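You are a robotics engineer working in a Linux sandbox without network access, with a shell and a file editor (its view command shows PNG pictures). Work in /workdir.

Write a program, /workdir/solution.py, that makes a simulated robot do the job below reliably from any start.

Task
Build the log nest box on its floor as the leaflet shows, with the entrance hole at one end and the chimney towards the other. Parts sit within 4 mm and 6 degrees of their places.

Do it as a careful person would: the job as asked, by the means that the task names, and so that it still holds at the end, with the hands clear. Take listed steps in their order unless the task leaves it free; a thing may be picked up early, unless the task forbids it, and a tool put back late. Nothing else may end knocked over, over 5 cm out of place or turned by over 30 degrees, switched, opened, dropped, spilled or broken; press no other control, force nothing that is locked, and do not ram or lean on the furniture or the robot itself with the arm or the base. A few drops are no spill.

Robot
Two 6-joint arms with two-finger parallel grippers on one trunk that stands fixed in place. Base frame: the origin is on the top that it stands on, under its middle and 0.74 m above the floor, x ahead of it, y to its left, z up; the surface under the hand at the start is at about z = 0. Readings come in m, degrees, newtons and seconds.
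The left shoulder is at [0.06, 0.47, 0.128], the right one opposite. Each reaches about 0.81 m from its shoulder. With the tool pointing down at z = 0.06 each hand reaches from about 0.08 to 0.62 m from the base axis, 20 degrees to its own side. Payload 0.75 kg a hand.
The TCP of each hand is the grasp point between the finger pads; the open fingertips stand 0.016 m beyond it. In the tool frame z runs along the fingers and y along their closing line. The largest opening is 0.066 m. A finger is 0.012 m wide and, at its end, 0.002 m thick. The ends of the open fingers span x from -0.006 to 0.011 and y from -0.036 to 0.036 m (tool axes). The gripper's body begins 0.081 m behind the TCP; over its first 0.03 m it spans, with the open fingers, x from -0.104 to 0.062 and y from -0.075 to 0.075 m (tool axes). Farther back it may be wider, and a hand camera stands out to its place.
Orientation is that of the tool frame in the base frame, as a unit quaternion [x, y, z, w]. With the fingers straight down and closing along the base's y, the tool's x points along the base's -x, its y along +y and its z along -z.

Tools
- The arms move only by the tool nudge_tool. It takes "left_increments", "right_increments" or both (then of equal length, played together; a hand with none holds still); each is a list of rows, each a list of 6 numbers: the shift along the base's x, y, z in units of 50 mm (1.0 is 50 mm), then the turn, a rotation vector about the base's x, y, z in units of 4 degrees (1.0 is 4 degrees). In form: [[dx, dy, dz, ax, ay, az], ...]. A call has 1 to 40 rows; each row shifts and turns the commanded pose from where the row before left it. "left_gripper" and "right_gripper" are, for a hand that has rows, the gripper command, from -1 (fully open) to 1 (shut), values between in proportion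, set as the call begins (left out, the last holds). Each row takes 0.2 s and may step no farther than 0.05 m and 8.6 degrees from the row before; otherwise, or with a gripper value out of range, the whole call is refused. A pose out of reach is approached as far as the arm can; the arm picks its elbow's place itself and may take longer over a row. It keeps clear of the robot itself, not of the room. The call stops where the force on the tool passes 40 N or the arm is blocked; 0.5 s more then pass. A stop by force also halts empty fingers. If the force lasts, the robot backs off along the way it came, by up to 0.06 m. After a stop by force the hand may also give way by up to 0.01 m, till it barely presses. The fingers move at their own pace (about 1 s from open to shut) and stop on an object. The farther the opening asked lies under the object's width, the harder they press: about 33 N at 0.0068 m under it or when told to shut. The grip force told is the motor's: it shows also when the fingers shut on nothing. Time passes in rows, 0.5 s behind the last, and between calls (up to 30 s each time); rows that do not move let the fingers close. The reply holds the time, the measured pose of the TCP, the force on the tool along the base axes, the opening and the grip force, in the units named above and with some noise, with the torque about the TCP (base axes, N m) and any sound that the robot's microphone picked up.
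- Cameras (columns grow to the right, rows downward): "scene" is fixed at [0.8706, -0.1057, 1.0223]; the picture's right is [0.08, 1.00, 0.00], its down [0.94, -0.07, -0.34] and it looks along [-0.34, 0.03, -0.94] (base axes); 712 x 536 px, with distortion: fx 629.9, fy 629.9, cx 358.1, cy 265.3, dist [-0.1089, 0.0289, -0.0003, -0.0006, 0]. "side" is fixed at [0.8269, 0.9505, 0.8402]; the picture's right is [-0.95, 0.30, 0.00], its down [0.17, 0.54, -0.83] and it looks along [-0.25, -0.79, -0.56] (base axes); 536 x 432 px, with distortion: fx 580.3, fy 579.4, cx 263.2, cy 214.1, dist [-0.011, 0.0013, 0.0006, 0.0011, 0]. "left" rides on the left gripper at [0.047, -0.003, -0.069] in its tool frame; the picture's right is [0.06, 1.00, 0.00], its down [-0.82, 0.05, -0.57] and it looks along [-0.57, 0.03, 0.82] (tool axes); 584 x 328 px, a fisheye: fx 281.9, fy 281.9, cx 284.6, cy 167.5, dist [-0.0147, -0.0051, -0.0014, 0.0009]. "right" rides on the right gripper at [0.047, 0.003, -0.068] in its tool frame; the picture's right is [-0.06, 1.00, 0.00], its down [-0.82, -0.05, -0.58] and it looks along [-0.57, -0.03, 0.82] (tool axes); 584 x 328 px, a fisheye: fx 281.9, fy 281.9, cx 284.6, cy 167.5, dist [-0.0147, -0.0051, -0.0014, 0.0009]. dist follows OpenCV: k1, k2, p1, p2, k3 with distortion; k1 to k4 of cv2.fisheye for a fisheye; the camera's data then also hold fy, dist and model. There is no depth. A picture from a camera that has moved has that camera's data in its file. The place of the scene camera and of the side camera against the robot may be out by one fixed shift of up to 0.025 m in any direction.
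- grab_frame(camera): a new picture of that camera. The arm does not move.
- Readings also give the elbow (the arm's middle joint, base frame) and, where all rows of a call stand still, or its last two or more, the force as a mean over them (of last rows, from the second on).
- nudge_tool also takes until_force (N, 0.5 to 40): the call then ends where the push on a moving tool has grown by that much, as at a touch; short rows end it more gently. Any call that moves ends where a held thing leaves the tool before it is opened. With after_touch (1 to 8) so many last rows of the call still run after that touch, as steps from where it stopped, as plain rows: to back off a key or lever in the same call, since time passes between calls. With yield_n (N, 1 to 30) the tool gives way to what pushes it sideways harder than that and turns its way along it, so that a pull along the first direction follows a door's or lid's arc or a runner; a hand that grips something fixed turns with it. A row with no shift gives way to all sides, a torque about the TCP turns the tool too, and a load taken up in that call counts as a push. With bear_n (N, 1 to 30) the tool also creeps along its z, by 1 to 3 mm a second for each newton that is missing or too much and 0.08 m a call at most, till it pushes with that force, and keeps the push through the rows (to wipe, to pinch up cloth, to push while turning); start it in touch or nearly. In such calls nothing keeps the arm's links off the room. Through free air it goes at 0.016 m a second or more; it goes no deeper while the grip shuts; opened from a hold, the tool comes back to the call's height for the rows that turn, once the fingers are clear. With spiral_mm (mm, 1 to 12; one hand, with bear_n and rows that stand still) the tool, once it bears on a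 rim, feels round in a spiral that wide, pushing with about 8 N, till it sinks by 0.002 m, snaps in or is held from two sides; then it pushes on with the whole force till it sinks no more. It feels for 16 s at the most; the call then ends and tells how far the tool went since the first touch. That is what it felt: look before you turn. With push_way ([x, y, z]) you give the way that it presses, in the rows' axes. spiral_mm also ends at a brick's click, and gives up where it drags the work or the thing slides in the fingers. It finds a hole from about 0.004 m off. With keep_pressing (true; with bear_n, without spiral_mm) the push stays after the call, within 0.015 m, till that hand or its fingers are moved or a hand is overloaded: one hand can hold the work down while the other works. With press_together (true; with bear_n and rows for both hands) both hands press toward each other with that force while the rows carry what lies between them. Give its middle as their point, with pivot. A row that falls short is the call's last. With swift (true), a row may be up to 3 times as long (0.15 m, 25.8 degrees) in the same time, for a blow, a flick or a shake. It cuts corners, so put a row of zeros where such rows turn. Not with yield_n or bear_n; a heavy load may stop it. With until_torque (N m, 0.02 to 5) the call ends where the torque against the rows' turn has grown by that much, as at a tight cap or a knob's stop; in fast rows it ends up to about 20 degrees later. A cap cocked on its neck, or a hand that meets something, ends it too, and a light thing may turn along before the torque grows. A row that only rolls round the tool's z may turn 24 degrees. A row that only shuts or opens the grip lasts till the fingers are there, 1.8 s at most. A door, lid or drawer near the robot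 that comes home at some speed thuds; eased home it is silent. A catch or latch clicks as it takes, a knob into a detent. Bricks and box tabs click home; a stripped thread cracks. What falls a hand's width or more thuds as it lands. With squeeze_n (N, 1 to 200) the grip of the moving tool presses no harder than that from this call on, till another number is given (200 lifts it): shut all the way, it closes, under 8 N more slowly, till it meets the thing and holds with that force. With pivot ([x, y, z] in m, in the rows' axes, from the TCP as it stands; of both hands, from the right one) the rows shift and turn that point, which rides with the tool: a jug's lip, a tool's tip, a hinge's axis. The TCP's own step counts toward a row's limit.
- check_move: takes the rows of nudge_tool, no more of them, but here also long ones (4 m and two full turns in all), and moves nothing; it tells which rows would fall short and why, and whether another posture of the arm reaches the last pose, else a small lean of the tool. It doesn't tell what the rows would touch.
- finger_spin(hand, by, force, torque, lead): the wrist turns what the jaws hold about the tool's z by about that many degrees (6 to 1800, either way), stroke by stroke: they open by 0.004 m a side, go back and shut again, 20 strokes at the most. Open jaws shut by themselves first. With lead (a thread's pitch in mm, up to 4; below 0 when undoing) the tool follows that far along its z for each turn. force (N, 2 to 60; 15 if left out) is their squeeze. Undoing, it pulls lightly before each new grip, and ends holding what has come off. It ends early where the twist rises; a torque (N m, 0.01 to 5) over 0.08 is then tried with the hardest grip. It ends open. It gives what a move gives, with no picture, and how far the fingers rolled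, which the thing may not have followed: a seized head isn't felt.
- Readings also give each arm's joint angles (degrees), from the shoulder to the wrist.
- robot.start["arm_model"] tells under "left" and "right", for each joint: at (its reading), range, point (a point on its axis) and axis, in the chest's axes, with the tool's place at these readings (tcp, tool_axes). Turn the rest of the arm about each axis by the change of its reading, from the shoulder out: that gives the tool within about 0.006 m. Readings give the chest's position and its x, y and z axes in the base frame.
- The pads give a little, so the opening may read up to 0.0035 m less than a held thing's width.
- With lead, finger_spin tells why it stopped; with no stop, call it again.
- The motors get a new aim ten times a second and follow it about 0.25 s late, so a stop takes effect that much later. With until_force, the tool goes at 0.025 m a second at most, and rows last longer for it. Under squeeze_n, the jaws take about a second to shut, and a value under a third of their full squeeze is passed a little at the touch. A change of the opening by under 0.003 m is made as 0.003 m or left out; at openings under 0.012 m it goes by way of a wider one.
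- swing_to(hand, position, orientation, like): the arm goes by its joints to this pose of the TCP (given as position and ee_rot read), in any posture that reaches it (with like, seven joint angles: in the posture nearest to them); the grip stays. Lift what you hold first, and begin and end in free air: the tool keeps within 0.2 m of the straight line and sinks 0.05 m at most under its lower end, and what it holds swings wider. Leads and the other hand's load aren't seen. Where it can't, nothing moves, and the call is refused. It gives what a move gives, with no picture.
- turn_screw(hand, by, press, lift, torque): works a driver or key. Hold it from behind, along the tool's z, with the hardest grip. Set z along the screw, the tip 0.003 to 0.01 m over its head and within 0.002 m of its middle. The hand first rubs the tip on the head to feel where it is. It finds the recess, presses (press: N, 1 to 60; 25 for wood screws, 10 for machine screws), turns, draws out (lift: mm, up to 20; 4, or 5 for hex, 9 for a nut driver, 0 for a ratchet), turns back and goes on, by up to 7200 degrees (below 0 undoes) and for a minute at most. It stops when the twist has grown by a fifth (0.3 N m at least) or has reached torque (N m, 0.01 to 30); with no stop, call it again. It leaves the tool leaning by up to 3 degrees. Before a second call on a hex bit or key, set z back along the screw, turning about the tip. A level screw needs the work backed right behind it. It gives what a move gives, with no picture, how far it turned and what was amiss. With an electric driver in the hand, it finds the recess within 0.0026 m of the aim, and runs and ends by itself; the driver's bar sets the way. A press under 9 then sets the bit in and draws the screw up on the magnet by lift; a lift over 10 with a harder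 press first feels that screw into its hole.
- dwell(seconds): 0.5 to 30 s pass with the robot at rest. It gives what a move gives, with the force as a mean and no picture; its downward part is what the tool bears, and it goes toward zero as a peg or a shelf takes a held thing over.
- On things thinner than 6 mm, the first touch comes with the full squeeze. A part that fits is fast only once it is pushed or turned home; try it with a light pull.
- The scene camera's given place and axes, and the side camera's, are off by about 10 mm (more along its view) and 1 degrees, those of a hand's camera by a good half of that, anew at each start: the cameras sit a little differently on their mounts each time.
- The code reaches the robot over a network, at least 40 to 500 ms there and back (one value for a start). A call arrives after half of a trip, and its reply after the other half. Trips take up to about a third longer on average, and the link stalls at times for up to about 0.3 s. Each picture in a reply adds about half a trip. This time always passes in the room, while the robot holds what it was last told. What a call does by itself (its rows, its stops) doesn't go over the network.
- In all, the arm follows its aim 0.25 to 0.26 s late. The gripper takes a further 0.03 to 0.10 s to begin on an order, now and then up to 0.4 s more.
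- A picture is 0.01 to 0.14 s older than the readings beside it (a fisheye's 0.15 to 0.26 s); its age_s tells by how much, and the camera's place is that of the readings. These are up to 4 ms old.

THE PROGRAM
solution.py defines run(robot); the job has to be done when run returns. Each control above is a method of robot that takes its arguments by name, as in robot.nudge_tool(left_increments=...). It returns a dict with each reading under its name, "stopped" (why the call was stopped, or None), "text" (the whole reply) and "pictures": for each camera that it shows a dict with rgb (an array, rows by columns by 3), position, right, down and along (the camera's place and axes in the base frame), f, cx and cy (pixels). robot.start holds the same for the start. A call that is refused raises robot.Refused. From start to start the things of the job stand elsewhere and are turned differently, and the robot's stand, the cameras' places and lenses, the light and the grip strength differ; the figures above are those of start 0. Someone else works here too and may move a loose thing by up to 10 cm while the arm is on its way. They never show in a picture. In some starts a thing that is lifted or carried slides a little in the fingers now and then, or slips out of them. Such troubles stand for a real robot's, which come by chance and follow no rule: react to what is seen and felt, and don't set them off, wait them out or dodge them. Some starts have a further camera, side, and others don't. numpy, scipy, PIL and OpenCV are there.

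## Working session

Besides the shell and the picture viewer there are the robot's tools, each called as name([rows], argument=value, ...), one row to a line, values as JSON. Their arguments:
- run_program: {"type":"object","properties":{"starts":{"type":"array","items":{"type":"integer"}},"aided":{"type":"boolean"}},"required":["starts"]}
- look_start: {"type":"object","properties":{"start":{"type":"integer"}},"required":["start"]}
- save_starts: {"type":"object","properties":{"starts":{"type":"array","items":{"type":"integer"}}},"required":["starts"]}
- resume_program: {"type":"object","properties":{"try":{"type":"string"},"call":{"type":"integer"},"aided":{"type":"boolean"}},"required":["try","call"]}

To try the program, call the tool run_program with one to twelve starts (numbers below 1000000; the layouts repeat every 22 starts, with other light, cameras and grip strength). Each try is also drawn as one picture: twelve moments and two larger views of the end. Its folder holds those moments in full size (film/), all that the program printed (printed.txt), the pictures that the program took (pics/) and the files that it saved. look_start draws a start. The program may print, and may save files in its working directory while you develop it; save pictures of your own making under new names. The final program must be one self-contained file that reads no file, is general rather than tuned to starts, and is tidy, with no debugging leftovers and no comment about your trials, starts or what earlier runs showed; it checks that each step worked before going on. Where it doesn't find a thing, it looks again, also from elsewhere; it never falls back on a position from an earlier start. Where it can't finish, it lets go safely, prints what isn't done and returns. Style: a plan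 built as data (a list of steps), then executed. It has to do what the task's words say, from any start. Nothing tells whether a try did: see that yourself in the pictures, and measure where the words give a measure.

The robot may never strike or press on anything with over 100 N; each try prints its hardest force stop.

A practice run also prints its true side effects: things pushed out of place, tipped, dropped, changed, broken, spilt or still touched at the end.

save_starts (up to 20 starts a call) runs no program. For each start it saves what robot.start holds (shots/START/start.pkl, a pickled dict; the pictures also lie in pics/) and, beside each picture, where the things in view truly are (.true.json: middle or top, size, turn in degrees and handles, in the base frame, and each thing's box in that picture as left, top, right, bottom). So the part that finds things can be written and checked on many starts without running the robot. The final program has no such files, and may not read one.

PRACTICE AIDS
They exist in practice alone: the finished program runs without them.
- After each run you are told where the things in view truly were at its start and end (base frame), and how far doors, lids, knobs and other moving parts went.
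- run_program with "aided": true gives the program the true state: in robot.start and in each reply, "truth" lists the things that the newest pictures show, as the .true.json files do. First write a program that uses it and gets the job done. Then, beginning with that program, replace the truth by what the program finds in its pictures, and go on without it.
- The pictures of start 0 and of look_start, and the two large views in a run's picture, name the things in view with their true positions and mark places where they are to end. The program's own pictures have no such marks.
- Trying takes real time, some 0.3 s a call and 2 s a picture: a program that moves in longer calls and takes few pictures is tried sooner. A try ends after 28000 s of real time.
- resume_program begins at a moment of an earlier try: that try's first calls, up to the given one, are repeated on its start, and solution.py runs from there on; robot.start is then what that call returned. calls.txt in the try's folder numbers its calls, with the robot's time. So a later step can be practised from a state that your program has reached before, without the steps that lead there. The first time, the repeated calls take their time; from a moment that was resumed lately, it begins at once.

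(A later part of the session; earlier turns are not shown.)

```bash
cd /workdir && cat src/d_finding.py src/e_arm.py
```

```text
# ---------------------------------------------------------------- finding things in a picture

BOARD_TOP = 12 * MM
FEET = {"log": 0.8 * MM, "ridge pole": 0.4 * MM}
CELL = 3 * MM
AREA = np.stack(np.meshgrid(np.arange(0.06, 0.86, CELL), np.arange(-0.8, 0.8, CELL), indexing="ij"), -1)

# The ways in which each kind of thing can lie.
UPRIGHT, TIPPED = np.eye(4), turn("x", 90)
RESTS = {kind: [UPRIGHT] for kind in ("board", "leaflet", "floor", "roof")}
RESTS.update({kind: [UPRIGHT, TIPPED] for kind in ("log", "plain gable", "entrance gable", "ridge pole", "chimney")})
ROLLS = {"log": [("x", 0), ("x", 90)], "ridge pole": [("x", 0), ("x", 90)], "chimney": [("x", 0), ("x", 90), ("y", 90)]}


def white_balance(rgb):
    """The gains that give the board, seen round the red parts, its usual colour."""
    rgb = cv2.blur(rgb.astype(np.float32), (3, 3))
    red = cv2.morphologyEx(np.uint8(rgb[..., 0] > 1.75 * rgb[..., 1] + 8), cv2.MORPH_OPEN, np.ones((4, 4)))
    away = cv2.distanceTransform(1 - red, cv2.DIST_L2, 3)
    around = rgb[(away > 6) & (away < 16)]
    around = around[(around[:, 0] > 1.08 * around[:, 1]) & (around[:, 0] < 1.6 * around[:, 1])]
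    return BOARD_RGB / np.median(around, axis=0) if len(around) > 200 else np.ones(3)


def levelled(T):
    """The pose after the least turn that sets one of its axes upright."""
    axis = T[:3, np.abs(T[2, :3]).argmax()]
    return moved(T, [0, 0, 0, *np.cross(axis, (0, 0, np.sign(axis[2])))])


def lay(thing, board):
    """Lowers a thing on to the board or the table. Tells whether it is sure to lie level there."""
    corners = apply(thing.T, thing.shape.corners)
    on_board = np.zeros(9, bool)
    if board is not None:
        local = apply(inverse(board.T), np.vstack([corners, thing.middle]))
        on_board = (np.abs(local[:, :2]) < board.shape.high[:2]).all(1)
    thing.T = shift(z=BOARD_TOP * on_board[-1] + FEET.get(thing.kind, 0) - corners[:, 2].min()) @ thing.T
    level = on_board.all() or not on_board.any() or thing.kind in ("floor", "leaflet")
    thing.doubt = spread((10, 10, 0.3), (0.15, 0.15, 5)) if level else spread((10, 10, 3), (2, 2, 5))
    return level


def probes(kind, rest):
    """Groups of points on a lying thing that show one colour, and groups beside it that lack its main colour."""
    thing = Thing(kind, rest)
    corners = apply(rest, thing.shape.corners)
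    low, high = corners.min(0), corners.max(0)
    xs, ys = (np.linspace(a + 4 * MM, b - 4 * MM, int(np.clip((b - a) / (6 * MM), 3, 25)) | 1) for a, b in zip(low[:2], high[:2]))
    eye = np.array([0, 0, 100.0])
    rays = unit(np.array([(x, y, 0) for x in xs for y in ys]) - eye)
    depth, colours, owner = cast([thing], eye, rays)
    points = (eye + rays * depth[:, None] + (0, 0, BOARD_TOP * (kind not in ("board", "leaflet")) - low[2]))[owner == 0]
    colours = colours[owner == 0]
    groups = [(colour, True, points[(colours == colour) & ((points[:, 0] > 0) == half)])
              for colour in set(colours) if colour < ANY for half in (False, True)]
    for outward in np.vstack([np.eye(3)[:2], -np.eye(3)[:2]]):
        rim = points[points @ outward > (points @ outward).max() - MM]
        groups.append((np.bincount(colours[colours < ANY]).argmax(), False, rim + outward * (12 * MM + (high - low).max() / 60)))
    most = 18 if (high - low).max() < 0.3 else 90
    return [(colour, shows, np.random.default_rng(0).permutation(group)[:most if shows else most // 3])
            for colour, shows, group in groups if len(group)]


def sightings(view, known, kind, rest, board):
    """Poses at which the colours that the known things leave unexplained suit this kind of thing, best first."""
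    _, colour, owner = view.render(known, (0, 0), view.size, 2)
    taken = cv2.resize(np.float32((owner >= 0) & (colour != BOARD) | np.isin(colour, (FINGER, HIDDEN))), tuple(view.size))
    groups, margin, maps = probes(kind, rest), int(0.55 / CELL), {}

    def seen_from_above(colour, level):
        if (colour, level) not in maps:
            pixels = view.pixels(np.dstack([AREA, np.full(AREA.shape[:2], level * 6 * MM)]))
            free = (1 - sample(taken, pixels)) * view.holds(pixels)
            maps[colour, level] = np.pad(free * sample(view.map(colour), pixels) + (1 - free) * 0.2, margin, constant_values=0.2)
        return maps[colour, level]

    score, yaw = np.zeros((2, *AREA.shape[:2]), np.float32)
    for degrees in range(-30, 31, 3) if kind == "leaflet" else range(-180, 180, 5):
        product = 1.0
        for colour, shows, points in groups:
            cells = np.round(apply(turn("z", degrees), points) / (CELL, CELL, 6 * MM)).astype(int) + (margin, margin, 0)
            mean = sum(seen_from_above(colour, k)[i:i + len(score), j:j + score.shape[1]] for i, j, k in cells) / len(cells)
            product *= mean if shows else 1 - 0.7 * mean
        yaw[product > score] = degrees
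        score = np.maximum(score, product)
    score **= 1 / (len(groups) - 4)
    if board is not None:
        outside = (np.abs((AREA - board.T[:2, 3]) @ board.T[:2, :2]) - board.shape.high[:2]).max(2)
        score *= np.clip(1.2 - outside / 0.3, 0, 1)
    while score.max() > 0.15:
        i, j = np.unravel_index(score.argmax(), score.shape)
        yield score[i, j], shift(*AREA[i, j]) @ turn("z", yaw[i, j]) @ rest
        score[max(i - 6, 0):i + 7, max(j - 6, 0):j + 7] = 0


def refine(views, known, thing, board):
    """Fits a roughly placed thing to the pictures and tells how well they bear it out."""
    lay(thing, board)
    degrees = 0.7 / np.linalg.norm(thing.shape.high - thing.shape.low)
    search(views, known + [thing], thing, spread((6, 6, 0.01), (0.01, 0.01, degrees)), 1200)
    lay(thing, board)
    return fit(views, known + [thing], [Tie(thing, thing.T, thing.doubt)], (3, 2, 2), [thing])[thing]


def find(view, known, kind, count, board, rests=(UPRIGHT,), least=0.35):
    """Up to count things of a kind that the picture shows besides the known ones."""
    tried, found = [], []
    for rest in rests:
        own = []
        for score, T in sightings(view, known, kind, rest, board):
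            if len(own) == count + 4:
                break
            if all(np.linalg.norm((other.T - T)[:2, 3]) > 30 * MM for share, _, other in own if share > 0.5):
                thing = Thing(kind, T)
                own.append((refine([view], known, thing, board).share, score, thing))
        tried += own
    for share, score, thing in sorted(tried, key=lambda entry: -entry[0] * entry[1]):
        core = apply(thing.T, 0.7 * thing.shape.skin) + 0.3 * thing.middle - 0.3 * thing.T[:3, 3]
        overlaps = any(other.shape.clearance(apply(inverse(other.T), core), MM) < -MM for other in known + found if other is not board)
        if share > least and len(found) < count and not overlaps:
            found.append(thing)
    return found


def agreement(views, things, thing, colour):
    """How well the pixels where a thing should show a colour suit that colour."""
    values = [np.full(20, 0.3)]
    for view in views:
        box = view.pixels(apply(thing.T, thing.shape.corners))
        low, high = np.maximum(box.min(0), 0), np.minimum(box.max(0), view.size)
        if (high - low > 2).all():
            pixels, colours, owner = view.render(things, low, high, 1.5)
            values.append(sample(view.map(colour), pixels)[(colours == colour) & (owner == things.index(thing))])
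    return np.concatenate(values).mean()


# ---------------------------------------------------------------- an arm: where it truly is, and how to get it elsewhere

class Trouble(Exception):
    """Something did not go as meant."""


PINCH = np.array([2.9, 0, 10]) * MM
FULL_WIDTH = 66 * MM
SHOULDER, WRIST = np.eye(6, dtype=bool)[1], np.arange(6) > 2

# For each joint: how far it sags for each unit of weight on it, how far friction holds it back without and for each
# unit of weight, how all that drifts with the posture, and how it scatters from move to move.
SAG, PLAY, BINDING, DRIFT, SCATTER = np.array([
    (0, 0.15, 0.17, 0.86, 0.4, 0), (0.3, 0.05, 0.92, 0.07, 0.05, 0.28), (0, 0.1, -0.12, 0, 0, 0),
    (0.06, 0.1, 0.1, 0.05, 0.05, 0.06), (0.07, 0.13, 0.12, 0.17, 0.19, 0.18)]) * DEG

# What separates the true pose from the readings: the joints' zeros, their give under the arm's weight,
# the places of the base and of the tool, and a rest that holds only near the present posture.
ZEROS, GIVE, BASE, TOOL, REST = (slice(n, n + 6) for n in range(0, 30, 6))
ERRORS = np.repeat([2.2 * DEG, 2.2 * DEG, 0.3 * DEG, 0.6 * DEG, 20 * MM, 0.7 * DEG, MM, 0.5 * DEG, 1.2 * MM, 0.3 * DEG], 3)


def tool_pose(x, y, z, yaw=0, lean=0):
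    return shift(x, y, z) @ turn("z", yaw) @ turn("y", 180 - lean)


def weight(q):
    """What each joint bears of the arm's own weight."""
    (s, s3, s4), (c, c3, c4) = (f([q[1] + q[2], q[3], q[4]]) for f in (np.sin, np.cos))
    elbow = 3.7 * s + 0.8 * (s * c4 + c * c3 * s4)
    return np.array([0, 6 * np.sin(q[1]) + elbow, elbow, -0.8 * s * s3 * s4, 0.8 * (c * s4 + s * c3 * c4), 0])


class Arm:
    def __init__(self, robot, side):
        self.robot, self.side = robot, side
        start = robot.start
        model, chest = start["arm_model"][side], np.array(start["chest position"])
        points = np.vstack([np.array(model["point"])[[1, 3, 5]], model["tcp"]]) + chest
        self.shoulder, self.lengths = points[0], np.linalg.norm(np.diff(points, axis=0), axis=1)
        self.q = self.inverse_kinematics(pose(points[3], np.transpose(model["tool_axes"])))
        self.signs = np.sign((self.jacobian(self.q, chest)[3:].T * np.delete(model["axis"], 2, 0)).sum(1))
        self.zeros = self.q - self.signs * np.delete(model["at"], 2) * DEG
        limits = np.sort(self.zeros + self.signs * np.delete(model["range"], 2, 0).T * DEG, axis=0)
        self.low, self.high = limits[0] + 3 * DEG, limits[1] - 3 * DEG
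        self.low[[1, 2, 4]] = -25 * DEG, 17 * DEG, 12 * DEG
        self.width = start[f"{side}_width"]
        self.mount = self.read_mount = inverse(self.read_pose(start)) @ camera_pose(start["pictures"][side])
        self.error, self.doubt = np.zeros(len(ERRORS)), np.diag(ERRORS ** 2)
        # Each joint sags from its aim and stops short of it by its play. The aim itself is known only by reckoning.
        self.aim = self.inverse_kinematics(shift(z=8 * MM) @ levelled(self.read_pose(start)))
        self.drag = np.array([np.zeros(6), SAG, PLAY])
        self.drag_doubt = np.diag(np.concatenate([[2 * MM] * 3, [0.25 * DEG] * 3, DRIFT, 0.15 * SAG, DRIFT + 0.1 * PLAY]) ** 2)
        self.load = self.grip = self.thickness = None

    def read_pose(self, reading):
        return pose(reading[f"{self.side}_position"], Rotation.from_quat(reading[f"{self.side}_ee_rot"]).as_matrix())

    def frames(self, q):
        frame, frames = pose(self.shoulder), []
        for axis, angle, length in zip("zyyzyz", q / DEG, (0, 0, self.lengths[0], self.lengths[1], 0, self.lengths[2])):
            frame = frame @ shift(z=length) @ turn(axis, angle)
            frames.append(frame)
        return frames

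    def inverse_kinematics(self, T):
        upper, fore, tool = self.lengths
        wrist = T[:3, 3] - tool * T[:3, 2] - self.shoulder
        span = np.linalg.norm(wrist)
        if not 0.1 < span < upper + fore:
            return None
        waist, slope = np.arctan2(wrist[1], wrist[0]), np.arctan2(np.hypot(*wrist[:2]), wrist[2])
        first = slope - np.arccos((upper ** 2 + span ** 2 - fore ** 2) / (2 * upper * span))
        second = slope + np.arccos((fore ** 2 + span ** 2 - upper ** 2) / (2 * fore * span))
        M = turn("y", -second / DEG) @ turn("z", -waist / DEG) @ T
        return np.array([waist, first, second - first, np.arctan2(M[1, 2], M[0, 2]),
                         np.arccos(np.clip(M[2, 2], -1, 1)), np.arctan2(M[2, 1], -M[2, 0])])

    def jacobian(self, q, point):
        frames = self.frames(q)
        axes = np.array([frame[:3, k] for frame, k in zip(frames, (2, 1, 1, 2, 1, 2))])
        return np.hstack([np.cross(axes, point - np.array(frames)[:, :3, 3]), axes]).T

    @staticmethod
    def bend(q, error):
        """How far the joints truly stand from their readings."""
        return error[ZEROS] + error[GIVE] * (weight(q) - (0, 6, 3, 0, 0, 0))

    def tool(self, q=None, error=None):
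        """Where the tool truly is at these readings."""
        q, error = self.q if q is None else q, self.error if error is None else error
        chain = self.frames(q + self.bend(q, error))[-1]
        return moved(moved(np.eye(4), error[BASE]) @ chain @ moved(np.eye(4), error[TOOL]), error[REST])

    def joints_for(self, T):
        """The readings at which the tool truly has this pose, or None if it is out of reach."""
        base, tool = (inverse(moved(np.eye(4), self.error[part])) for part in (BASE, TOOL))
        true = self.inverse_kinematics(base @ moved(T, -self.error[REST]) @ tool)
        if true is None:
            return None
        return true - self.bend(true - self.bend(true, self.error), self.error)

    def strain(self, q):
        """How awkward a posture is; infinite beyond the joints' limits."""
        if q is None or (q < self.low).any() or (q > self.high).any():
            return np.inf
        spare = np.minimum(np.minimum(q - self.low, self.high - q) / DEG, 26)
        return 0.25 * ((30 / (spare + 4) - 1) ** 2).sum() + 0.05 * (q[3] ** 2 + q[5] ** 2)

    def body(self, q=None, width=None):
        """The fingers, the palm and the two links."""
        q = self.q if q is None else q
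        base, frames = moved(np.eye(4), self.error[BASE]), self.frames(q + self.bend(q, self.error))
        links = [Thing("upper arm", base @ frames[1]), Thing("forearm", base @ frames[2])]
        return gripper(self.tool(q), self.width if width is None else width) + links

    def raised(self, q, height):
        """The posture in which the shoulder alone has lifted the tool by that height."""
        lever = self.tool(q)[:3, 3] - self.shoulder - self.error[BASE][:3]
        radius = lever[0] * np.cos(q[0]) + lever[1] * np.sin(q[0])
        rise = np.arcsin(np.clip((lever[2] + height) / np.hypot(radius, lever[2]), -1, 0.9)) - np.arctan2(lever[2], radius)
        return q - SHOULDER * rise

    def withdrawn(self, height):
        """The posture in which the open fingers have left what was between them."""
        back = self.joints_for(self.tool() @ shift(z=-height))
        return back if abs(self.tool()[2, 1]) > 0.3 and back is not None else self.raised(self.q, height)

    def has_lost_load(self):
        return self.load is not None and self.width < 0.6 * self.thickness

    # -- learning from the hand's camera

    def camera(self):
        """The camera's expected pose, and how that depends on the errors."""
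        T = self.tool() @ self.mount
        steps = np.eye(len(ERRORS)) * 1e-5
        return T, np.array([gap(self.tool(error=self.error + step) @ self.mount, T) for step in steps]).T / 1e-5

    def camera_doubt(self):
        H = self.camera()[1]
        return H @ self.doubt @ H.T

    def learn(self, seen, doubt_left):
        """Takes in where a fit has put the camera."""
        for _ in range(3):
            T, H = self.camera()
            before = H @ self.doubt @ H.T
            gain = self.doubt @ H.T @ np.linalg.inv(before)
            self.error = self.error + gain @ gap(seen, T)
        left = np.linalg.inv(np.linalg.inv(doubt_left + spread(0.2, 0.05)) + 1e-3 * np.linalg.inv(before))
        self.doubt = self.doubt - gain @ (before - left) @ gain.T

    def forget(self, share, upset=0):
        """Lets that share of what is known about the rest lapse, and allows for an upset of so many times its size."""
        keep = np.ones(len(ERRORS))
        keep[REST] = 1 - share
        self.error = self.error * keep
        self.doubt = self.doubt * np.outer(keep, keep) + np.diag((1 - keep ** 2) * ERRORS ** 2)
        self.doubt[REST, REST] += np.diag((upset * ERRORS[REST]) ** 2)

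    def note(self, T, q):
        """Takes in a new reading of the tool's pose together with the joint angles, which are rounded differently."""
        chain = self.frames(q)[-1]
        J = self.jacobian(q, chain[:3, 3]) * 0.05 * DEG
        q = q + 0.05 * DEG * J.T @ np.linalg.solve(J @ J.T + spread(0.1, 0.06), gap(T, chain))
        self.forget(1 - np.exp(-np.linalg.norm(q - self.q) / (60 * DEG) - 0.01))
        self.q = q
        if self.load:
            self.load.T = self.tool() @ self.grip

    # -- moving

    def send(self, rows, **options):
        reply = self.robot.nudge_tool(**{f"{self.side}_increments": np.round(rows, 6).tolist()}, **options)
        self.note(self.read_pose(reply), self.zeros + self.signs * np.delete(reply[f"{self.side}_joint angles"], 2) * DEG)
        self.width = reply[f"{self.side}_width"]
        if reply["stopped"]:
            self.aim = self.q
            self.drag_doubt[:6, :6] += spread(3, 0.5)
            raise Trouble(f"the {self.side} arm was stopped: {reply['stopped']}")

    def rows_to(self, aim, pace):
        """Rows that take the joints to a new aim, easing in and out."""
        for count in itertools.count(2):
            speed = np.minimum(1, np.minimum(np.arange(count) + 0.6, count - 0.6 - np.arange(count)) / 2.5)
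            path = [self.frames(self.aim + share * (aim - self.aim))[-1] for share in np.cumsum([0, *speed]) / speed.sum()]
            steps = np.array([gap(after, before) for before, after in zip(path, path[1:])])
            if (np.linalg.norm(steps.reshape(-1, 2, 3), axis=2) < pace * np.array([45 * MM, 8.2 * DEG])).all():
                self.aim = aim
                return list(steps / np.repeat([50 * MM, 4 * DEG], 3))

    def move(self, *goals, pace=1.0, touching=False, bearing=False, opening=None):
        """Takes the readings through these postures, allowing for sag and play. Idle joints rest in the middle of their play."""
        options = {} if opening is None else {f"{self.side}_gripper": 1 - 2 * opening / FULL_WIDTH}
        start, way, rows = self.q, np.zeros(6), []
        for before, goal in zip((start,) + goals, goals):
            way = np.where(np.abs(goal - before) > 0.02 * DEG, np.sign(goal - before), way)
            way[SHOULDER & bearing] = 1
            sag, play = self.sag_and_play(goal)
            rows += self.rows_to(goal - sag + way * play, pace) + [np.zeros(6)]
        for first in range(0, len(rows), 40):
            self.send(rows[first:first + 40], **options)
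        if not touching:
            self.learn_drag(goals[-1], way, min(1, np.linalg.norm(goals[-1] - start) / (40 * DEG)))

    def sag_and_play(self, q):
        return self.drag[0] + self.drag[1] * weight(q), np.maximum(0, self.drag[2] + BINDING * np.abs(weight(q)))

    def learn_drag(self, goal, way, change):
        """Corrects the aim, the sag and the play by how far the joints that moved or slipped have missed their goal."""
        self.drag_doubt[6:, 6:] += np.diag(np.outer([0.2 + change, 0, 0.1 + 0.4 * change], DRIFT).ravel() ** 2)
        miss = self.q - goal
        slip = 0.5 * np.sign(miss) * (way == 0) * ~WRIST * (np.abs(miss) > 0.15 * DEG)
        moving = way + slip != 0
        T = self.frames(self.aim)[-1]
        from_pose = np.linalg.inv(self.jacobian(self.aim, T[:3, 3])) @ block_diag(np.eye(3), T[:3, :3])
        H = np.hstack([from_pose, np.eye(6), np.diag(weight(goal)), -np.diag(way + slip)])[moving]
        scatter = np.diag(((1 + 0.5 * change + 2 * np.abs(slip)) * SCATTER)[moving] ** 2)
        gain = self.drag_doubt @ H.T @ np.linalg.inv(H @ self.drag_doubt @ H.T + scatter)
        step = (gain @ np.clip(miss + slip * self.sag_and_play(goal)[1], -DEG, DEG)[moving]).reshape(4, 6)
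        self.aim, self.drag = self.aim + from_pose @ step[0], self.drag + step[1:]
        self.drag_doubt = self.drag_doubt - gain @ H @ self.drag_doubt

    def set_opening(self, opening, **options):
        self.send([np.zeros(6)], **{f"{self.side}_gripper": 1 - 2 * opening / FULL_WIDTH}, **options)

    def fewest_moves(self, T, point, tolerance, choices=((0, 0), (1, 0), (0, 1), (1, 1))):
        """A posture near enough to a pose, at a point, that leaves the waist and the elbow as they stand if it can."""
        exact = self.joints_for(T)
        if exact is None:
            raise Trouble(f"the {self.side} arm cannot reach that far")
        J = self.jacobian(exact + self.bend(exact, self.error), point - self.error[BASE][:3]) / tolerance[:, None]
        scatter = (np.linalg.norm(J, axis=0) * SCATTER) ** 2
        options = []
        for waist, elbow in choices:
            free = np.array([waist, 1, elbow, 1, 1, 1], bool)
            off = (self.q - exact) * ~free
            off[free] = -np.linalg.lstsq(J[:, free], J @ off, rcond=None)[0]
            options.append((((J @ off) ** 2).sum() + scatter @ free, np.where(free, exact + off, self.q)))
        return min(options, key=lambda option: option[0])[1]

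    def poise(self, T, point, tolerance, height):
        """Brings the tool to that height, from where shoulder and wrist can lower it to a pose. Tells how far it had to go."""
        start = self.tool()
        for _ in range(4):
            above = self.raised(self.fewest_moves(T, point, tolerance), height)
            if (np.abs(above - self.q) < np.array([0.01, 0.35, 0.01, 0.7, 0.7, 1]) * DEG).all():
                break
            self.move(np.where(SHOULDER & (np.abs(above - self.q) < 0.35 * DEG), self.q, above), pace=0.4)
        return distance(self.tool(), start)[0]

    def descend(self, T, point, tolerance, pace, bearing=False):
        """Trims the wrist and then lowers the tool to a pose by the shoulder."""
        goal = self.fewest_moves(T, point, tolerance, [(0, 0)])
        self.move(*[np.where(WRIST, goal, self.q), goal][bearing:], pace=pace, touching=True, bearing=bearing)
```

```bash
cd /workdir && cat src/f_bench.py
```

```text
# ---------------------------------------------------------------- the bench: what lies where, and free ways through it

STOCK = {"board": 1, "floor": 1, "roof": 1, "log": 12, "leaflet": 1, "plain gable": 2, "ridge pole": 1, "chimney": 1}
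TABLE = Thing("table", np.eye(4))
SURE = spread((1, 1, 0.3), (0.15, 0.15, 0.5))
SEATED, JUST_LET_GO = spread((0.7, 0.7, 0.5), 0.5), spread(2, 2)


class Bench:
    def __init__(self, robot):
        self.robot = robot
        self.arms = [Arm(robot, "left"), Arm(robot, "right")]
        self.things, self.built, self.missing = [], [], dict(STOCK)
        self.covered, self.suspects, self.failures = set(), set(), []
        self.cameras = [camera for camera in ("scene", "side") if camera in robot.start["pictures"]]
        self.balance, self.fixed, self.album = {}, {}, []

    def other(self, arm):
        return self.arms[arm is self.arms[0]]

    def the(self, kind):
        return next((thing for thing in self.things if thing.kind == kind), None)

    def holder(self, thing):
        return next((arm for arm in self.arms if arm.load is thing), None)

    def lying(self, *but):
        return [thing for thing in self.things if thing not in but and not self.holder(thing)]

    def loose(self):
        return [thing for thing in self.lying(*self.built) if thing.kind not in ("board", "leaflet", "floor")]

    def nearest_first(self, point):
        return sorted(self.arms, key=lambda arm: np.linalg.norm(arm.shoulder - point))

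    # -- pictures

    def grab(self, camera):
        return self.robot.grab_frame(camera=camera)["pictures"][camera]

    def fixed_view(self, camera):
        picture = self.grab(camera)
        if camera not in self.balance:
            self.balance[camera] = white_balance(picture["rgb"])
        view = View(picture, self.balance[camera])
        view.screens = [part for arm in self.arms for part in arm.body() + [Thing("base", pose(arm.shoulder))]]
        if camera in self.fixed:
            view.T = self.fixed[camera]
        elif self.things:
            tie = Tie(view, view.T, spread(25, 1.2))
            search([view], self.things, view, tie.doubt, 20000)
            fit([view], self.things, [tie], (6, 4, 3, 2, 2))
            self.fixed[camera] = view.T
        return view

    def hand_view(self, arm, picture, q):
        arm.note(camera_pose(picture) @ inverse(arm.read_mount), q)
        view = View(picture, self.balance[arm.side])
        view.T = arm.tool() @ arm.mount
        view.riding, view.screens = gripper(inverse(arm.mount), arm.width)[:2], self.other(arm).body()
        return view

    def look(self, *arms):
        """Takes a picture with each of these hands and fits all poses to them. Tells how well each thing is borne out."""
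        support = self.adjust({arm: self.hand_view(arm, self.grab(arm.side), arm.q) for arm in arms})
        if any(support[thing].poor and support[thing].expected > 30 for thing in self.loose() + [self.the("floor")]):
            self.glance()
        return support

    def tie(self, thing, views, slack):
        arm, floor = self.holder(thing), self.the("floor")
        if arm in views:
            tool = arm.tool()
            A = carried(thing.T[:3, 3] - apply(tool, PINCH))
            doubt = A @ spread((2, 0.4, 2), (2, 3, 0.8), tool[:3, :3]) @ A.T
            return Tie(thing, inverse(arm.mount) @ arm.grip, doubt * slack ** 2, views[arm])
        if thing in self.built and thing is not floor:
            return Tie(thing, inverse(floor.T) @ thing.T, thing.doubt * slack ** 2, floor)
        return Tie(thing, thing.T, (spread(3, 2) if arm else thing.doubt) + (slack > 1) * spread((8, 8, 0), (0, 0, 5)))

    def adjust(self, views):
        pictures, before = list(views.values()), {thing: thing.T for thing in self.things}
        ties = {thing: self.tie(thing, views, 1) for thing in self.things}
        slack = {thing: self.tie(thing, views, 3) for thing in self.things}
        for upset in False, True:
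            for thing, T in before.items():
                thing.T = T
            for arm, view in views.items():
                view.T = arm.tool() @ arm.mount
                ties[view] = Tie(view, view.T, arm.camera_doubt())
                if upset or np.trace(ties[view].doubt[3:, 3:]) > (1.5 * DEG) ** 2:
                    search([view], self.lying(), view, ties[view].doubt, 20000)
                    if arm.load:
                        arm.load.T = view.T @ ties[arm.load].offset
            support = fit(pictures, self.things, list(ties.values()), (9, 5, 3, 2, 2))
            if all(support[view].expected < 60 or support[view].share > 0.4 for view in pictures) or upset:
                break
            for arm in views:
                arm.forget(0, 4)
        doubtful = [thing for thing in self.things if support[thing].poor and thing not in self.covered]
        if doubtful:
            for thing in doubtful:
                ties[thing] = slack[thing]
                search(pictures, self.things, thing, ties[thing].doubt, 4000)
            support = fit(pictures, self.things, list(ties.values()), (6, 4, 2, 2))
            for thing in doubtful:
                support[thing].good &= support[thing].share > 0.55 and support[thing].found >= 20
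                support[thing].poor = not support[thing].good
        self.take_in(views, support, before)
        return support

    def take_in(self, views, support, before):
        """Keeps what a fit has borne out, and undoes the rest."""
        floor = self.the("floor")
        shifted = floor.T @ inverse(before[floor]) if floor and support[floor].good else np.eye(4)
        for arm, view in views.items():
            if not support[view].poor:
                arm.learn(view.T, support[view].doubt)
            if arm.load and support[arm.load].good:
                arm.grip = arm.mount @ inverse(view.T) @ arm.load.T
        for thing in self.things:
            arm = self.holder(thing)
            if arm:
                thing.T = arm.tool() @ arm.grip
            elif not support[thing].good or thing in self.covered:
                thing.T = shifted @ before[thing] if thing in self.built else before[thing]
                if support[thing].poor and support[thing].expected > 40 and thing in self.built[1:]:
                    self.suspects.add(thing)
            elif thing in self.built[1:]:
                thing.doubt = SEATED
                self.suspects.discard(thing)
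            else:
                self.settle(thing, support[thing].doubt)
        self.album = self.album[-15:] + list(views.values())

    def settle(self, thing, doubt):
        """Takes a thing that lies level to rest exactly so."""
        resting = Thing(thing.kind, levelled(thing.T))
        level = lay(resting, self.the("board"))
        metres, degrees = distance(resting.T, thing.T)
        if level and metres < 2 * MM and degrees < 2.5:
            thing.T, thing.doubt = resting.T, SURE + doubt * np.outer(*[(1, 1, 0, 0, 0, 1)] * 2)
        else:
            thing.doubt = spread(1, 0.7) + doubt

    # -- finding what is missing

    def lose(self, thing):
        self.things.remove(thing)
        self.built = [other for other in self.built if other is not thing]
        self.missing[thing.kind] = self.missing.get(thing.kind, 0) + 1

    def seek(self, view, kinds=None, any_way_up=True):
        for kind in kinds or self.missing:
            if self.missing[kind]:
                found = find(view, self.things, kind, self.missing[kind], self.the("board"), RESTS[kind][:1 + any_way_up])
                self.things += found
                self.missing[kind] -= len(found)

    def glance(self, camera="scene"):
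        """Checks with a fixed camera that the things still lie where they did, and looks for those that don't."""
        view = self.fixed_view(camera)
        before = {thing: thing.T for thing in self.things}
        support = fit([view], self.things, [Tie(view, view.T, spread(3, 0.2))] + [Tie(t, t.T, spread(1.5, 1)) for t in before], (3, 2))
        self.fixed[camera] = view.T
        for thing, T in before.items():
            thing.T = T
        if support[self.the("floor")].poor:
            self.follow_box(view)
        suspects = [thing for thing in self.loose() if support[thing].poor]
        while suspects:
            known = [thing for thing in self.things if thing not in suspects]
            thing = suspects.pop()
            for found in find(view, known, thing.kind, 1, self.the("board"), RESTS[thing.kind], 0.45):
                thing.T, thing.doubt = found.T, found.doubt
        self.seek(view)

    def follow_box(self, view):
        """Finds the floor, with all that is built on it, after it has been pushed elsewhere."""
        floor = self.the("floor")
        box = [floor] + [thing for thing in self.built if thing is not floor]
        before = {thing: thing.T for thing in box}
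        search([view], self.things, floor, spread((45, 45, 0.01), (0.01, 0.01, 12)), 60000, box[1:])
        support = fit([view], self.things, [self.tie(thing, {}, 3) for thing in box[:1]] + [
            Tie(thing, inverse(before[floor]) @ before[thing], SURE, floor) for thing in box[1:]], (3, 2, 2), box)
        if support[floor].share > 0.5:
            floor.doubt = spread((10, 10, 0.3), (0.15, 0.15, 5))
        else:
            for thing, T in before.items():
                thing.T = T

    def peer(self, point, distance=0.24):
        """Looks at a point from above with the nearest free hand that can."""
        for arm in self.nearest_first(point):
            postures = [] if arm.load else list(self.viewpoints(arm, point, (distance, distance + 0.08), (45, 60, 75), 50 * MM))
            if postures:
                self.travel(arm, min(postures, key=lambda q: arm.strain(q) + 2 * (arm.tool(q) @ arm.mount)[2, 2]), FULL_WIDTH)
                return self.look(arm)
        return None

    def inspect(self):
        """Takes a close look at each top part that seems to have left the box, and each thing that is only roughly placed."""
        for thing in [thing for thing in self.built if thing in self.suspects - self.covered]:
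            if all(self.peer(thing.middle, distance) and thing in self.suspects for distance in (0.2, 0.3)):
                self.lose(thing)
        self.suspects.clear()
        for thing in self.loose() + [self.the("floor")]:
            if thing.doubt[0, 0] > (4 * MM) ** 2:
                support = self.peer(thing.middle)
                if support and thing.kind != "floor" and self.roll(thing, self.album[-1:]).poor:
                    self.lose(thing)
                elif support and thing.kind == "roof":
                    self.turn_roof(self.album[-1:])
                thing.doubt = np.minimum(thing.doubt, spread(3, 3))

    def hunt(self, kind):
        """Looks for a missing thing with the fixed cameras, and then with the hands' from all over the table."""
        for arm in self.arms:
            self.park(arm)
        for camera in self.cameras:
            if self.missing[kind]:
                self.glance(camera)
        for x, y in itertools.product((0, 0.2, -0.2), (0, 0.3, -0.3, 0.55, -0.55)):
            if self.missing[kind] and self.peer(apply(self.the("board").T, np.array([x, y, 0])), 0.3):
                self.seek(self.album[-1], [kind])
        self.inspect()

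    def shows(self, views, thing, colour, **changes):
        variant = replace(thing, **changes)
        return agreement(views, [variant if other is thing else other for other in self.things], variant, colour)

    def roll(self, thing, views):
        """Settles on which of its sides a thing lies, and tells how well the pictures bear that out."""
        known = [other for other in self.things if other is not thing]
        variants = [replace(thing, T=thing.T @ turn(axis, degrees)) for axis, degrees in ROLLS.get(thing.kind, [("x", 0)])]
        support, best = max(((refine(views, known, variant, self.the("board")), variant) for variant in variants), key=lambda pair: pair[0].share)
        thing.T = best.T @ turn("x", 180 * (best.T[2, 2] < -0.5))
        return support

    def turn_roof(self, views):
        """Settles at which end of the roof its peg stands."""
        roof = self.the("roof")
        roof.T = max((roof.T, roof.T @ turn("z", 180)), key=lambda T: self.shows(views, roof, PINE, T=T))

    def first_sight(self):
        """Finds the things with the scene camera, whose height and tilt are fitted to their known sizes."""
        view = self.fixed_view("scene")
        self.seek(view, ("board", "floor", "roof", "log"), False)
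        if self.things:
            fit([view], self.things, [Tie(view, view.T, spread(20, 1.2))] + [Tie(t, t.T, t.doubt) for t in self.things], (6, 4, 3, 2, 2))
        self.fixed["scene"] = view.T
        self.seek(view, ("leaflet", "log", "ridge pole", "chimney"), False)
        self.seek(view)
        for thing in self.things:
            thing.doubt = np.minimum(thing.doubt, spread(3, 2))

    def calibrate(self, arm):
        """Looks over the arm's side of the board from several postures, to learn where its camera and tool truly are."""
        board, floor = self.the("board"), self.the("floor")
        end = min((apply(board.T, np.array([0, y, BOARD_TOP])) for y in (-0.33, 0.33)), key=lambda p: np.linalg.norm(p - arm.shoulder))
        shots, postures = [], []
        for share, opening in (0.35, 66), (0, 40), (0.4, 24), (0.8, 66), (1, 44):
            free = self.viewpoints(arm, floor.middle + share * (end - floor.middle), (0.3, 0.38), (45, 60, 75), 70 * MM)
            if postures:
                free = sorted(free, key=lambda q: arm.strain(q) - min(np.minimum(np.abs(q - old), 0.8).sum() for old in postures))
            else:
                free = sorted(free, key=lambda q: arm.strain(q) + 3 * (arm.tool(q) @ arm.mount)[2, 2])
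            for q in free[:1]:
                self.travel(arm, q, opening * MM)
                shots.append((self.grab(arm.side), arm.width))
                postures.append(arm.q)
        balances = [white_balance(picture["rgb"]) for picture, _ in shots]
        self.balance[arm.side] = np.median(balances, axis=0)
        mounts = [inverse(arm.frames(q)[-1]) @ camera_pose(picture) for (picture, _), q in zip(shots, postures)]
        arm.read_mount = moved(mounts[0], np.mean([gap(mount, mounts[0]) for mount in mounts], axis=0))
        arm.mount = find_mount([(View(picture, self.balance[arm.side]), width) for picture, width in shots], arm.read_mount)
        for (picture, arm.width), q in zip(shots, postures):
            self.adjust({arm: self.hand_view(arm, picture, q)})

    # -- free postures and ways

    def room(self, arm, q, opening=None, most=40 * MM):
        """How much room the arm and its load have in that posture. Its links need less, the other arm is given more."""
        other, body = self.other(arm), arm.body(q, opening)
        hand, links = body[:3] + ([Thing(arm.load.kind, arm.tool(q) @ arm.grip)] if arm.load else []), body[3:]
        most = clearance(hand, self.lying() + [TABLE], most)
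        most = min(most, 3 * clearance(links, self.lying(), most / 3))
        return min(most, clearance(hand + links, other.body() + [other.load] * bool(other.load), most + 10 * MM) - 10 * MM)

    def viewpoints(self, arm, point, distances, elevations, room):
        """Free postures in which the hand's camera sees a point beside the fingertips."""
        away = point - arm.shoulder
        for azimuth, elevation, far, flip in itertools.product((-70, -35, 0, 35, 70), elevations, distances, (0, 180)):
            sight = tool_pose(*point, np.arctan2(away[1], away[0]) / DEG + azimuth, 90 - elevation) @ shift(z=-far) @ turn("z", flip)
            q = arm.joints_for(sight @ turn("y", 18) @ pose(-arm.mount[:3, 3]))
            if arm.strain(q) < 1.5 and self.room(arm, q, FULL_WIDTH, room) > room - MM:
                yield q

    def way(self, arm, goal, opening):
        """Postures that lead to the goal: up by the shoulder, across and down, if need be after backing out along the fingers."""
        opening = max(opening or 0, arm.width)

        def clear(a, b, room):
            count = 2 + int(np.abs(b - a) @ (0.6, 0.6, 0.4, 0.2, 0.2, 0.12) / (20 * MM))
            return room <= 0 or all(self.room(arm, q, opening, room + MM) >= room for q in np.linspace(a, b, count))

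        def exits(q):
            room, back = min(self.room(arm, q, opening), 12 * MM) - 6 * MM, arm.joints_for(arm.tool(q) @ shift(z=-80 * MM))
            return [(q, room)] + ([(back, max(room, 6 * MM))] if arm.strain(back) < np.inf and clear(q, back, room) else [])

        for margin, *ends in itertools.product((20 * MM, 12 * MM), exits(arm.q), exits(goal)):
            for level in 0, 0.08, 0.11, 0.14, 0.18, 0.22, 0.27, 0.33, 0.40, 0.47:
                tops = [arm.raised(q, level - arm.tool(q)[2, 3]) if level > arm.tool(q)[2, 3] else q for q, _ in ends]
                if clear(*tops, margin) and all(clear(q, top, room) for (q, room), top in zip(ends, tops)):
                    way = [arm.q, ends[0][0], *tops, ends[1][0], goal]
                    return [q for last, q in zip(way, way[1:]) if q is not last]
        return None

    def travel(self, arm, goal, opening=None, make_room=True):
        other = self.other(arm)
        make_room = make_room and not other.load
        way = None if make_room and self.apart(arm, goal) < 35 * MM else self.way(arm, goal, opening)
        if way is None and make_room:
            self.park(other, False)
            way = self.way(arm, goal, opening)
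        if way is None and not np.array_equal(goal, self.parked(arm)):
            self.park(arm, False)
            way = self.way(arm, goal, opening)
        if way is None:
            raise Trouble(f"the {arm.side} arm finds no free way")
        arm.move(*way, opening=opening)

    def apart(self, arm, q):
        """How near the arm comes to the other one in that posture, or a little below it."""
        return min(clearance(arm.body(arm.raised(q, rise)), self.other(arm).body()) for rise in (0, -50 * MM))

    @staticmethod
    def parked(arm):
        outward = np.sign(arm.shoulder[1]) * 40
        return arm.inverse_kinematics(shift(*arm.shoulder[:2]) @ turn("z", outward) @ tool_pose(0.31, 0, 0.28, lean=10))

    def park(self, arm, make_room=True):
        if np.abs(arm.q - self.parked(arm)).max() > 3 * DEG:
            self.travel(arm, self.parked(arm), make_room=make_room)

    def survey(self):
        for arm in self.arms:
            arm.move(arm.raised(arm.q, 80 * MM), self.parked(arm), opening=FULL_WIDTH)
        self.first_sight()
        for arm in self.arms:
            self.calibrate(arm)
            self.park(arm)
```

```bash
cd /workdir && cat src/g_routes.py
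```

```text
# ---------------------------------------------------------------- choosing grasps and routes

@dataclass(eq=False)
class Grasp:
    """The tool's pose in the frame of the thing that it holds, before and after the pads have squared that thing."""
    T: np.ndarray
    squared: np.ndarray
    thickness: float
    cost: float


LENS = np.array([(47, 0, -69)]) * MM
LEANS, CROSSES, SIDES = range(-60, 61, 10), (0, -12, 12, -24, 24), (turn("x", 90), turn("x", -90))


def grasps(kind, spots, thickness, crosses=(0,), leans=LEANS, frames=(UPRIGHT,)):
    """Grasps at these spots (mm along, mm up) that lean along the thing or across it, and leave the camera its view."""
    made = []
    for frame, (along, up), about, lean, cross in itertools.product(frames, spots, (0, 180), leans, crosses):
        spot = frame @ shift(along * MM, 0, max(up, abs(cross) / 6) * MM) @ turn("z", about)
        T, squared = (spot @ turn("x", tilt) @ turn("y", 180 - lean) @ pose(-PINCH) for tilt in (cross, 0))
        sight = SHAPES[kind].clearance(apply(squared, LENS), 35 * MM) / MM
        if sight > 18:
            made.append(Grasp(T, squared if cross else T, thickness * MM, (along / 30) ** 2 + abs(cross) / 6 + (35 - sight) / 10))
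    return made


def bar_grasps(kind, alongs, up, thickness):
    return (grasps(kind, [(along, up) for along in alongs], thickness, CROSSES)
            + grasps(kind, [(along, 0) for along in alongs], thickness, frames=SIDES))


def gable_grasps(kind):
    """By its faces, or between its foot and its slot if it lies flat."""
    return (grasps(kind, [(0, 53), (-24, 50), (24, 50), (-46, 34), (46, 34)], 22, CROSSES)
            + grasps(kind, [(0, 8.5)], 59.5, leans=(-10, 0, 10), frames=[shift(z=29.8 * MM) @ side for side in SIDES]))


GRASPS = {
    "log": bar_grasps("log", (0, -16, 16, -32, 32), 0, 22),
    "plain gable": gable_grasps("plain gable"),
    "entrance gable": gable_grasps("entrance gable"),
    "ridge pole": bar_grasps("ridge pole", (0, -12, 12, -24, 24, -36, 36), 2.5, 16),
    "roof": grasps("roof", [(along, 82) for along in (0, -12, 12, -24, 24)], 28),
    "chimney": grasps("chimney", [(0, 0)], 25.5, leans=range(-180, 180, 10), frames=(UPRIGHT, turn("z", 90))),
}
APPROACH = 0, 15 * MM, 40 * MM


def sideways(T):
    """Whether the fingers close along the z of the frame in which the tool has this pose."""
    return abs(T[2, 1]) > 0.6


def wrist_of(T):
    return apply(T, np.array([0, 0, -0.1]))


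def cheapest(options, surcharge, most=7.0, patience=150):
    """The least costly of (cost, choice) pairs, once a surcharge that is slow to work out is added."""
    best = None
    for cost, choice in sorted(options, key=lambda option: option[0])[:patience]:
        if cost >= most:
            break
        total = cost + surcharge(choice)
        if total < most:
            most, best = total, choice
    return best


class Router:
    """Works out, for one thing and the places where it may go, how the hands can get it there."""

    def __init__(self, bench, thing, places=(), without=None):
        self.bench, self.thing, self.places = bench, thing, places
        self.around = bench.lying(thing, without)
        self.grasps = GRASPS[thing.kind]
        self.known = {}

    @staticmethod
    def strain(arm, at, T, most_tilt=66):
        """The cost of the arm's posture when it holds the thing at that pose."""
        tool = at @ T
        tilt = np.arccos(np.clip(-tool[2, 2], -1, 1)) / DEG
        if tilt > most_tilt or sideways(tool) and most_tilt < 90:
            return np.inf
        return arm.strain(arm.joints_for(tool)) + 0.5 * (tilt / 55) ** 2

    def squeeze(self, arm, at, T, opening):
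        """The surcharge for how tightly the arm passes other things on its way down to the thing at that pose."""
        key = arm, at.tobytes(), T.tobytes(), opening
            things, board = self.around + [Thing(self.thing.kind, at)], self.bench.the("board")
            q = arm.joints_for(at @ T)
            room = 1.0 * (clearance(gripper(at @ T, opening)[:2], [board, TABLE], 2 * MM) > 0.8 * MM)
            for height in APPROACH:
                if room < 0.22:
                    break
                body = arm.body(arm.raised(q, height), opening)
                room = min(room, clearance(body[:2], [other for other in self.around if other is not board], 8 * MM) / (7 * MM),
                           clearance(body[2:], things + [TABLE], 16 * MM) / (15 * MM))
            self.known[key] = np.inf if room < 0.22 else (1 / room - 1) ** 2 + (1 - room)

    def opening(self, arm, grasp):
        """The surcharge for taking the thing as it lies, and how wide to open for that."""
        options = [(min(grasp.thickness + spare * MM, FULL_WIDTH), cost) for spare, cost in ((24, 0), (17, 0.2), (11, 0.7))]
        return min((cost + self.squeeze(arm, self.thing.T, grasp.T, opening), opening) for opening, cost in options)

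    def reach(self, arm, T):
        return min(self.strain(arm, place, T) for place in self.places)

    def ends(self, arm, T, thickness):
        """The surcharge for setting the thing in its place with that grasp, and the place."""
        options = [(self.strain(arm, place, T), place) for place in self.places]
        options = [(cost + self.squeeze(arm, place, T, thickness + 10 * MM), place) for cost, place in options if cost < np.inf]
        return min(options, key=lambda option: option[0], default=(np.inf, None))

    def caution(self, arm, grasp):
        """The surcharge for a grasp that is like one with which the arm has failed to take the thing."""
        failed = [T for thing, other, T in self.bench.failures if thing is self.thing and other is arm]
        return sum(1.5 * np.exp(-(distance(self.thing.T @ grasp.T, T)[1] / 20) ** 2) for T in failed)

    def takes(self):
        """The arms and grasps that reach the thing as it lies, with their costs."""
        if "takes" not in self.known:
            options = [(grasp.cost + self.strain(arm, self.thing.T, grasp.T) + self.caution(arm, grasp), (arm, grasp))
                       for arm in self.bench.arms for grasp in self.grasps]
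            self.known["takes"] = [option for option in options if option[0] < np.inf]
        return self.known["takes"]

    def receivers(self, arm, at_worst=np.inf):
        """The grasps from above, with the cost of reaching the place with them."""
        if (arm, at_worst) not in self.known:
            options = [(grasp.cost + min(at_worst, self.reach(arm, grasp.T)), grasp)
                       for grasp in self.grasps if grasp.T is grasp.squared and not sideways(grasp.T)]
            self.known[arm, at_worst] = [option for option in options if option[0] < np.inf]
        return self.known[arm, at_worst]

    def place_is_open(self):
        options = [(cost, (arm, grasp)) for arm in self.bench.arms for cost, grasp in self.receivers(arm)]
        return cheapest(options, lambda choice: self.ends(choice[0], choice[1].T, choice[1].thickness)[0], 10) is not None

    def direct(self):
        """An arm and a grasp that serve both to take the thing and to set it in its place."""
        def surcharge(choice):
            arm, grasp = choice
            cost = self.opening(arm, grasp)[0]
            return cost if cost == np.inf else cost + self.ends(arm, grasp.squared, grasp.thickness)[0] - self.reach(arm, grasp.squared)

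        return cheapest([(cost + self.reach(arm, grasp.squared), (arm, grasp)) for cost, (arm, grasp) in self.takes()], surcharge, 6.5)

    def apart(self, T, thickness, grasp):
        """The surcharge for how near two hands come that hold the thing at once."""
        key = T.tobytes(), grasp
            gone = T @ shift(z=-30 * MM) if sideways(T) else shift(z=30 * MM) @ T
            room = min(clearance(gripper(giving, min(thickness + 20 * MM, FULL_WIDTH)), gripper(taking, grasp.thickness + 24 * MM), 25 * MM)
                       for giving, taking in ((T, grasp.T), (T, shift(z=30 * MM) @ grasp.T), (gone, grasp.T)))
            self.known[key] = np.inf if room < 7 * MM else 0.6 * (25 * MM / room - 1) ** 2

    def taker(self, giver, T, thickness, most):
        """The cost and the grasp with which the other arm can take the thing over, to set it in its place or just upright."""
        arm, at_worst = self.bench.other(giver), 3 if sideways(T) else np.inf

        def surcharge(grasp):
            cost = self.apart(T, thickness, grasp)
            if cost == np.inf:
                return cost
            return cost + min(at_worst, self.ends(arm, grasp.T, grasp.thickness)[0]) - min(at_worst, self.reach(arm, grasp.T))

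        facing = {grasp: cost for cost, grasp in self.receivers(arm, at_worst) if np.linalg.norm(wrist_of(grasp.T) - wrist_of(T)) > 0.11}
        grasp = cheapest(zip(facing.values(), facing), surcharge, most, 40)
        return (np.inf, None) if grasp is None else (facing[grasp] + surcharge(grasp), grasp)

    def relay(self):
        """An arm and a grasp with which to take the thing so that the other arm can take it over."""
        def surcharge(choice):
            arm, grasp = choice
            cost = self.opening(arm, grasp)[0]
            return cost if cost == np.inf else cost + self.taker(arm, grasp.squared, grasp.thickness, 7)[0]

        options = [(cost, (arm, grasp)) for cost, (arm, grasp) in self.takes()
                   if sideways(grasp.T) or abs(wrist_of(grasp.T)[0]) > 55 * MM and self.receivers(self.bench.other(arm))]
        return cheapest(options, surcharge, 12, 40)

    def any_grasp(self):
        return cheapest(self.takes(), lambda choice: self.opening(*choice)[0], 12, 400)

    def meeting(self, giver, grasp):
        """Where in the air the giver should hold the thing for the other arm."""
        taker, held = self.bench.other(giver), inverse(giver.grip)
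        between = shift(*-(apply(held, PINCH) + apply(grasp.T, PINCH)) / 2)
        options = []
        for x, y, z, yaw in itertools.product((0.33, 0.37, 0.41, 0.45), (-0.06, 0, 0.06), (0.2, 0.25, 0.29, 0.33), range(0, 360, 15)):
            at = shift(x, y, z) @ turn("z", yaw) @ between
            cost = self.strain(giver, at, held, 110)
            options.append((cost + self.strain(taker, at, grasp.T) if cost < np.inf else cost, at))

        def surcharge(at):
            giving, taking = giver.body(giver.joints_for(at @ held)), taker.body(taker.joints_for(at @ grasp.T))
            room = min(clearance(giving + taking + [Thing(self.thing.kind, at)], self.around, 50 * MM),
                       clearance(giving[3:], taking, 50 * MM), clearance(giving, taking[3:], 50 * MM))
            return np.inf if room < 24 * MM else 2 * (1 - room / (50 * MM))

        return cheapest(options, surcharge, 10)

    def spot(self, arm, away_from=None):
        """A free spot on or beside the board where the arm can put the thing down, well within reach and with room all round."""
        board, held = self.bench.the("board"), inverse(arm.grip)
        rest = levelled(turn("z", -heading(self.thing.T)) @ pose(rotation=self.thing.T[:3, :3]))
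        others = [other for other in self.around if other is not board]
        options = []
        for x, y, yaw in itertools.product(np.linspace(-0.14, 0.14, 8), np.linspace(-0.56, 0.56, 33), range(0, 360, 30)):
            thing = Thing(self.thing.kind, board.T @ shift(x, y) @ turn("z", yaw) @ rest)
            reach = np.linalg.norm(thing.T[:3, 3] - arm.shoulder)
            if reach < 0.65 and lay(thing, board) and apply(thing.T, thing.shape.corners)[:, 0].max() < board.T[0, 3] + 0.17:
                near = 0 if away_from is None else 40 * max(0, 0.2 - np.linalg.norm(thing.middle - away_from))
                options.append((self.strain(arm, thing.T, held) + 8 * abs(reach - 0.45) + near + (abs(y) > board.shape.high[1]), thing))

        def surcharge(thing):
            room = clearance([thing], others, 60 * MM)
            return np.inf if room < 10 * MM else 5 * (1 - room / (60 * MM)) + self.squeeze(arm, thing.T, held, arm.thickness + 10 * MM)

        thing = cheapest(options, surcharge, 16, len(options))
        return thing and thing.T
```

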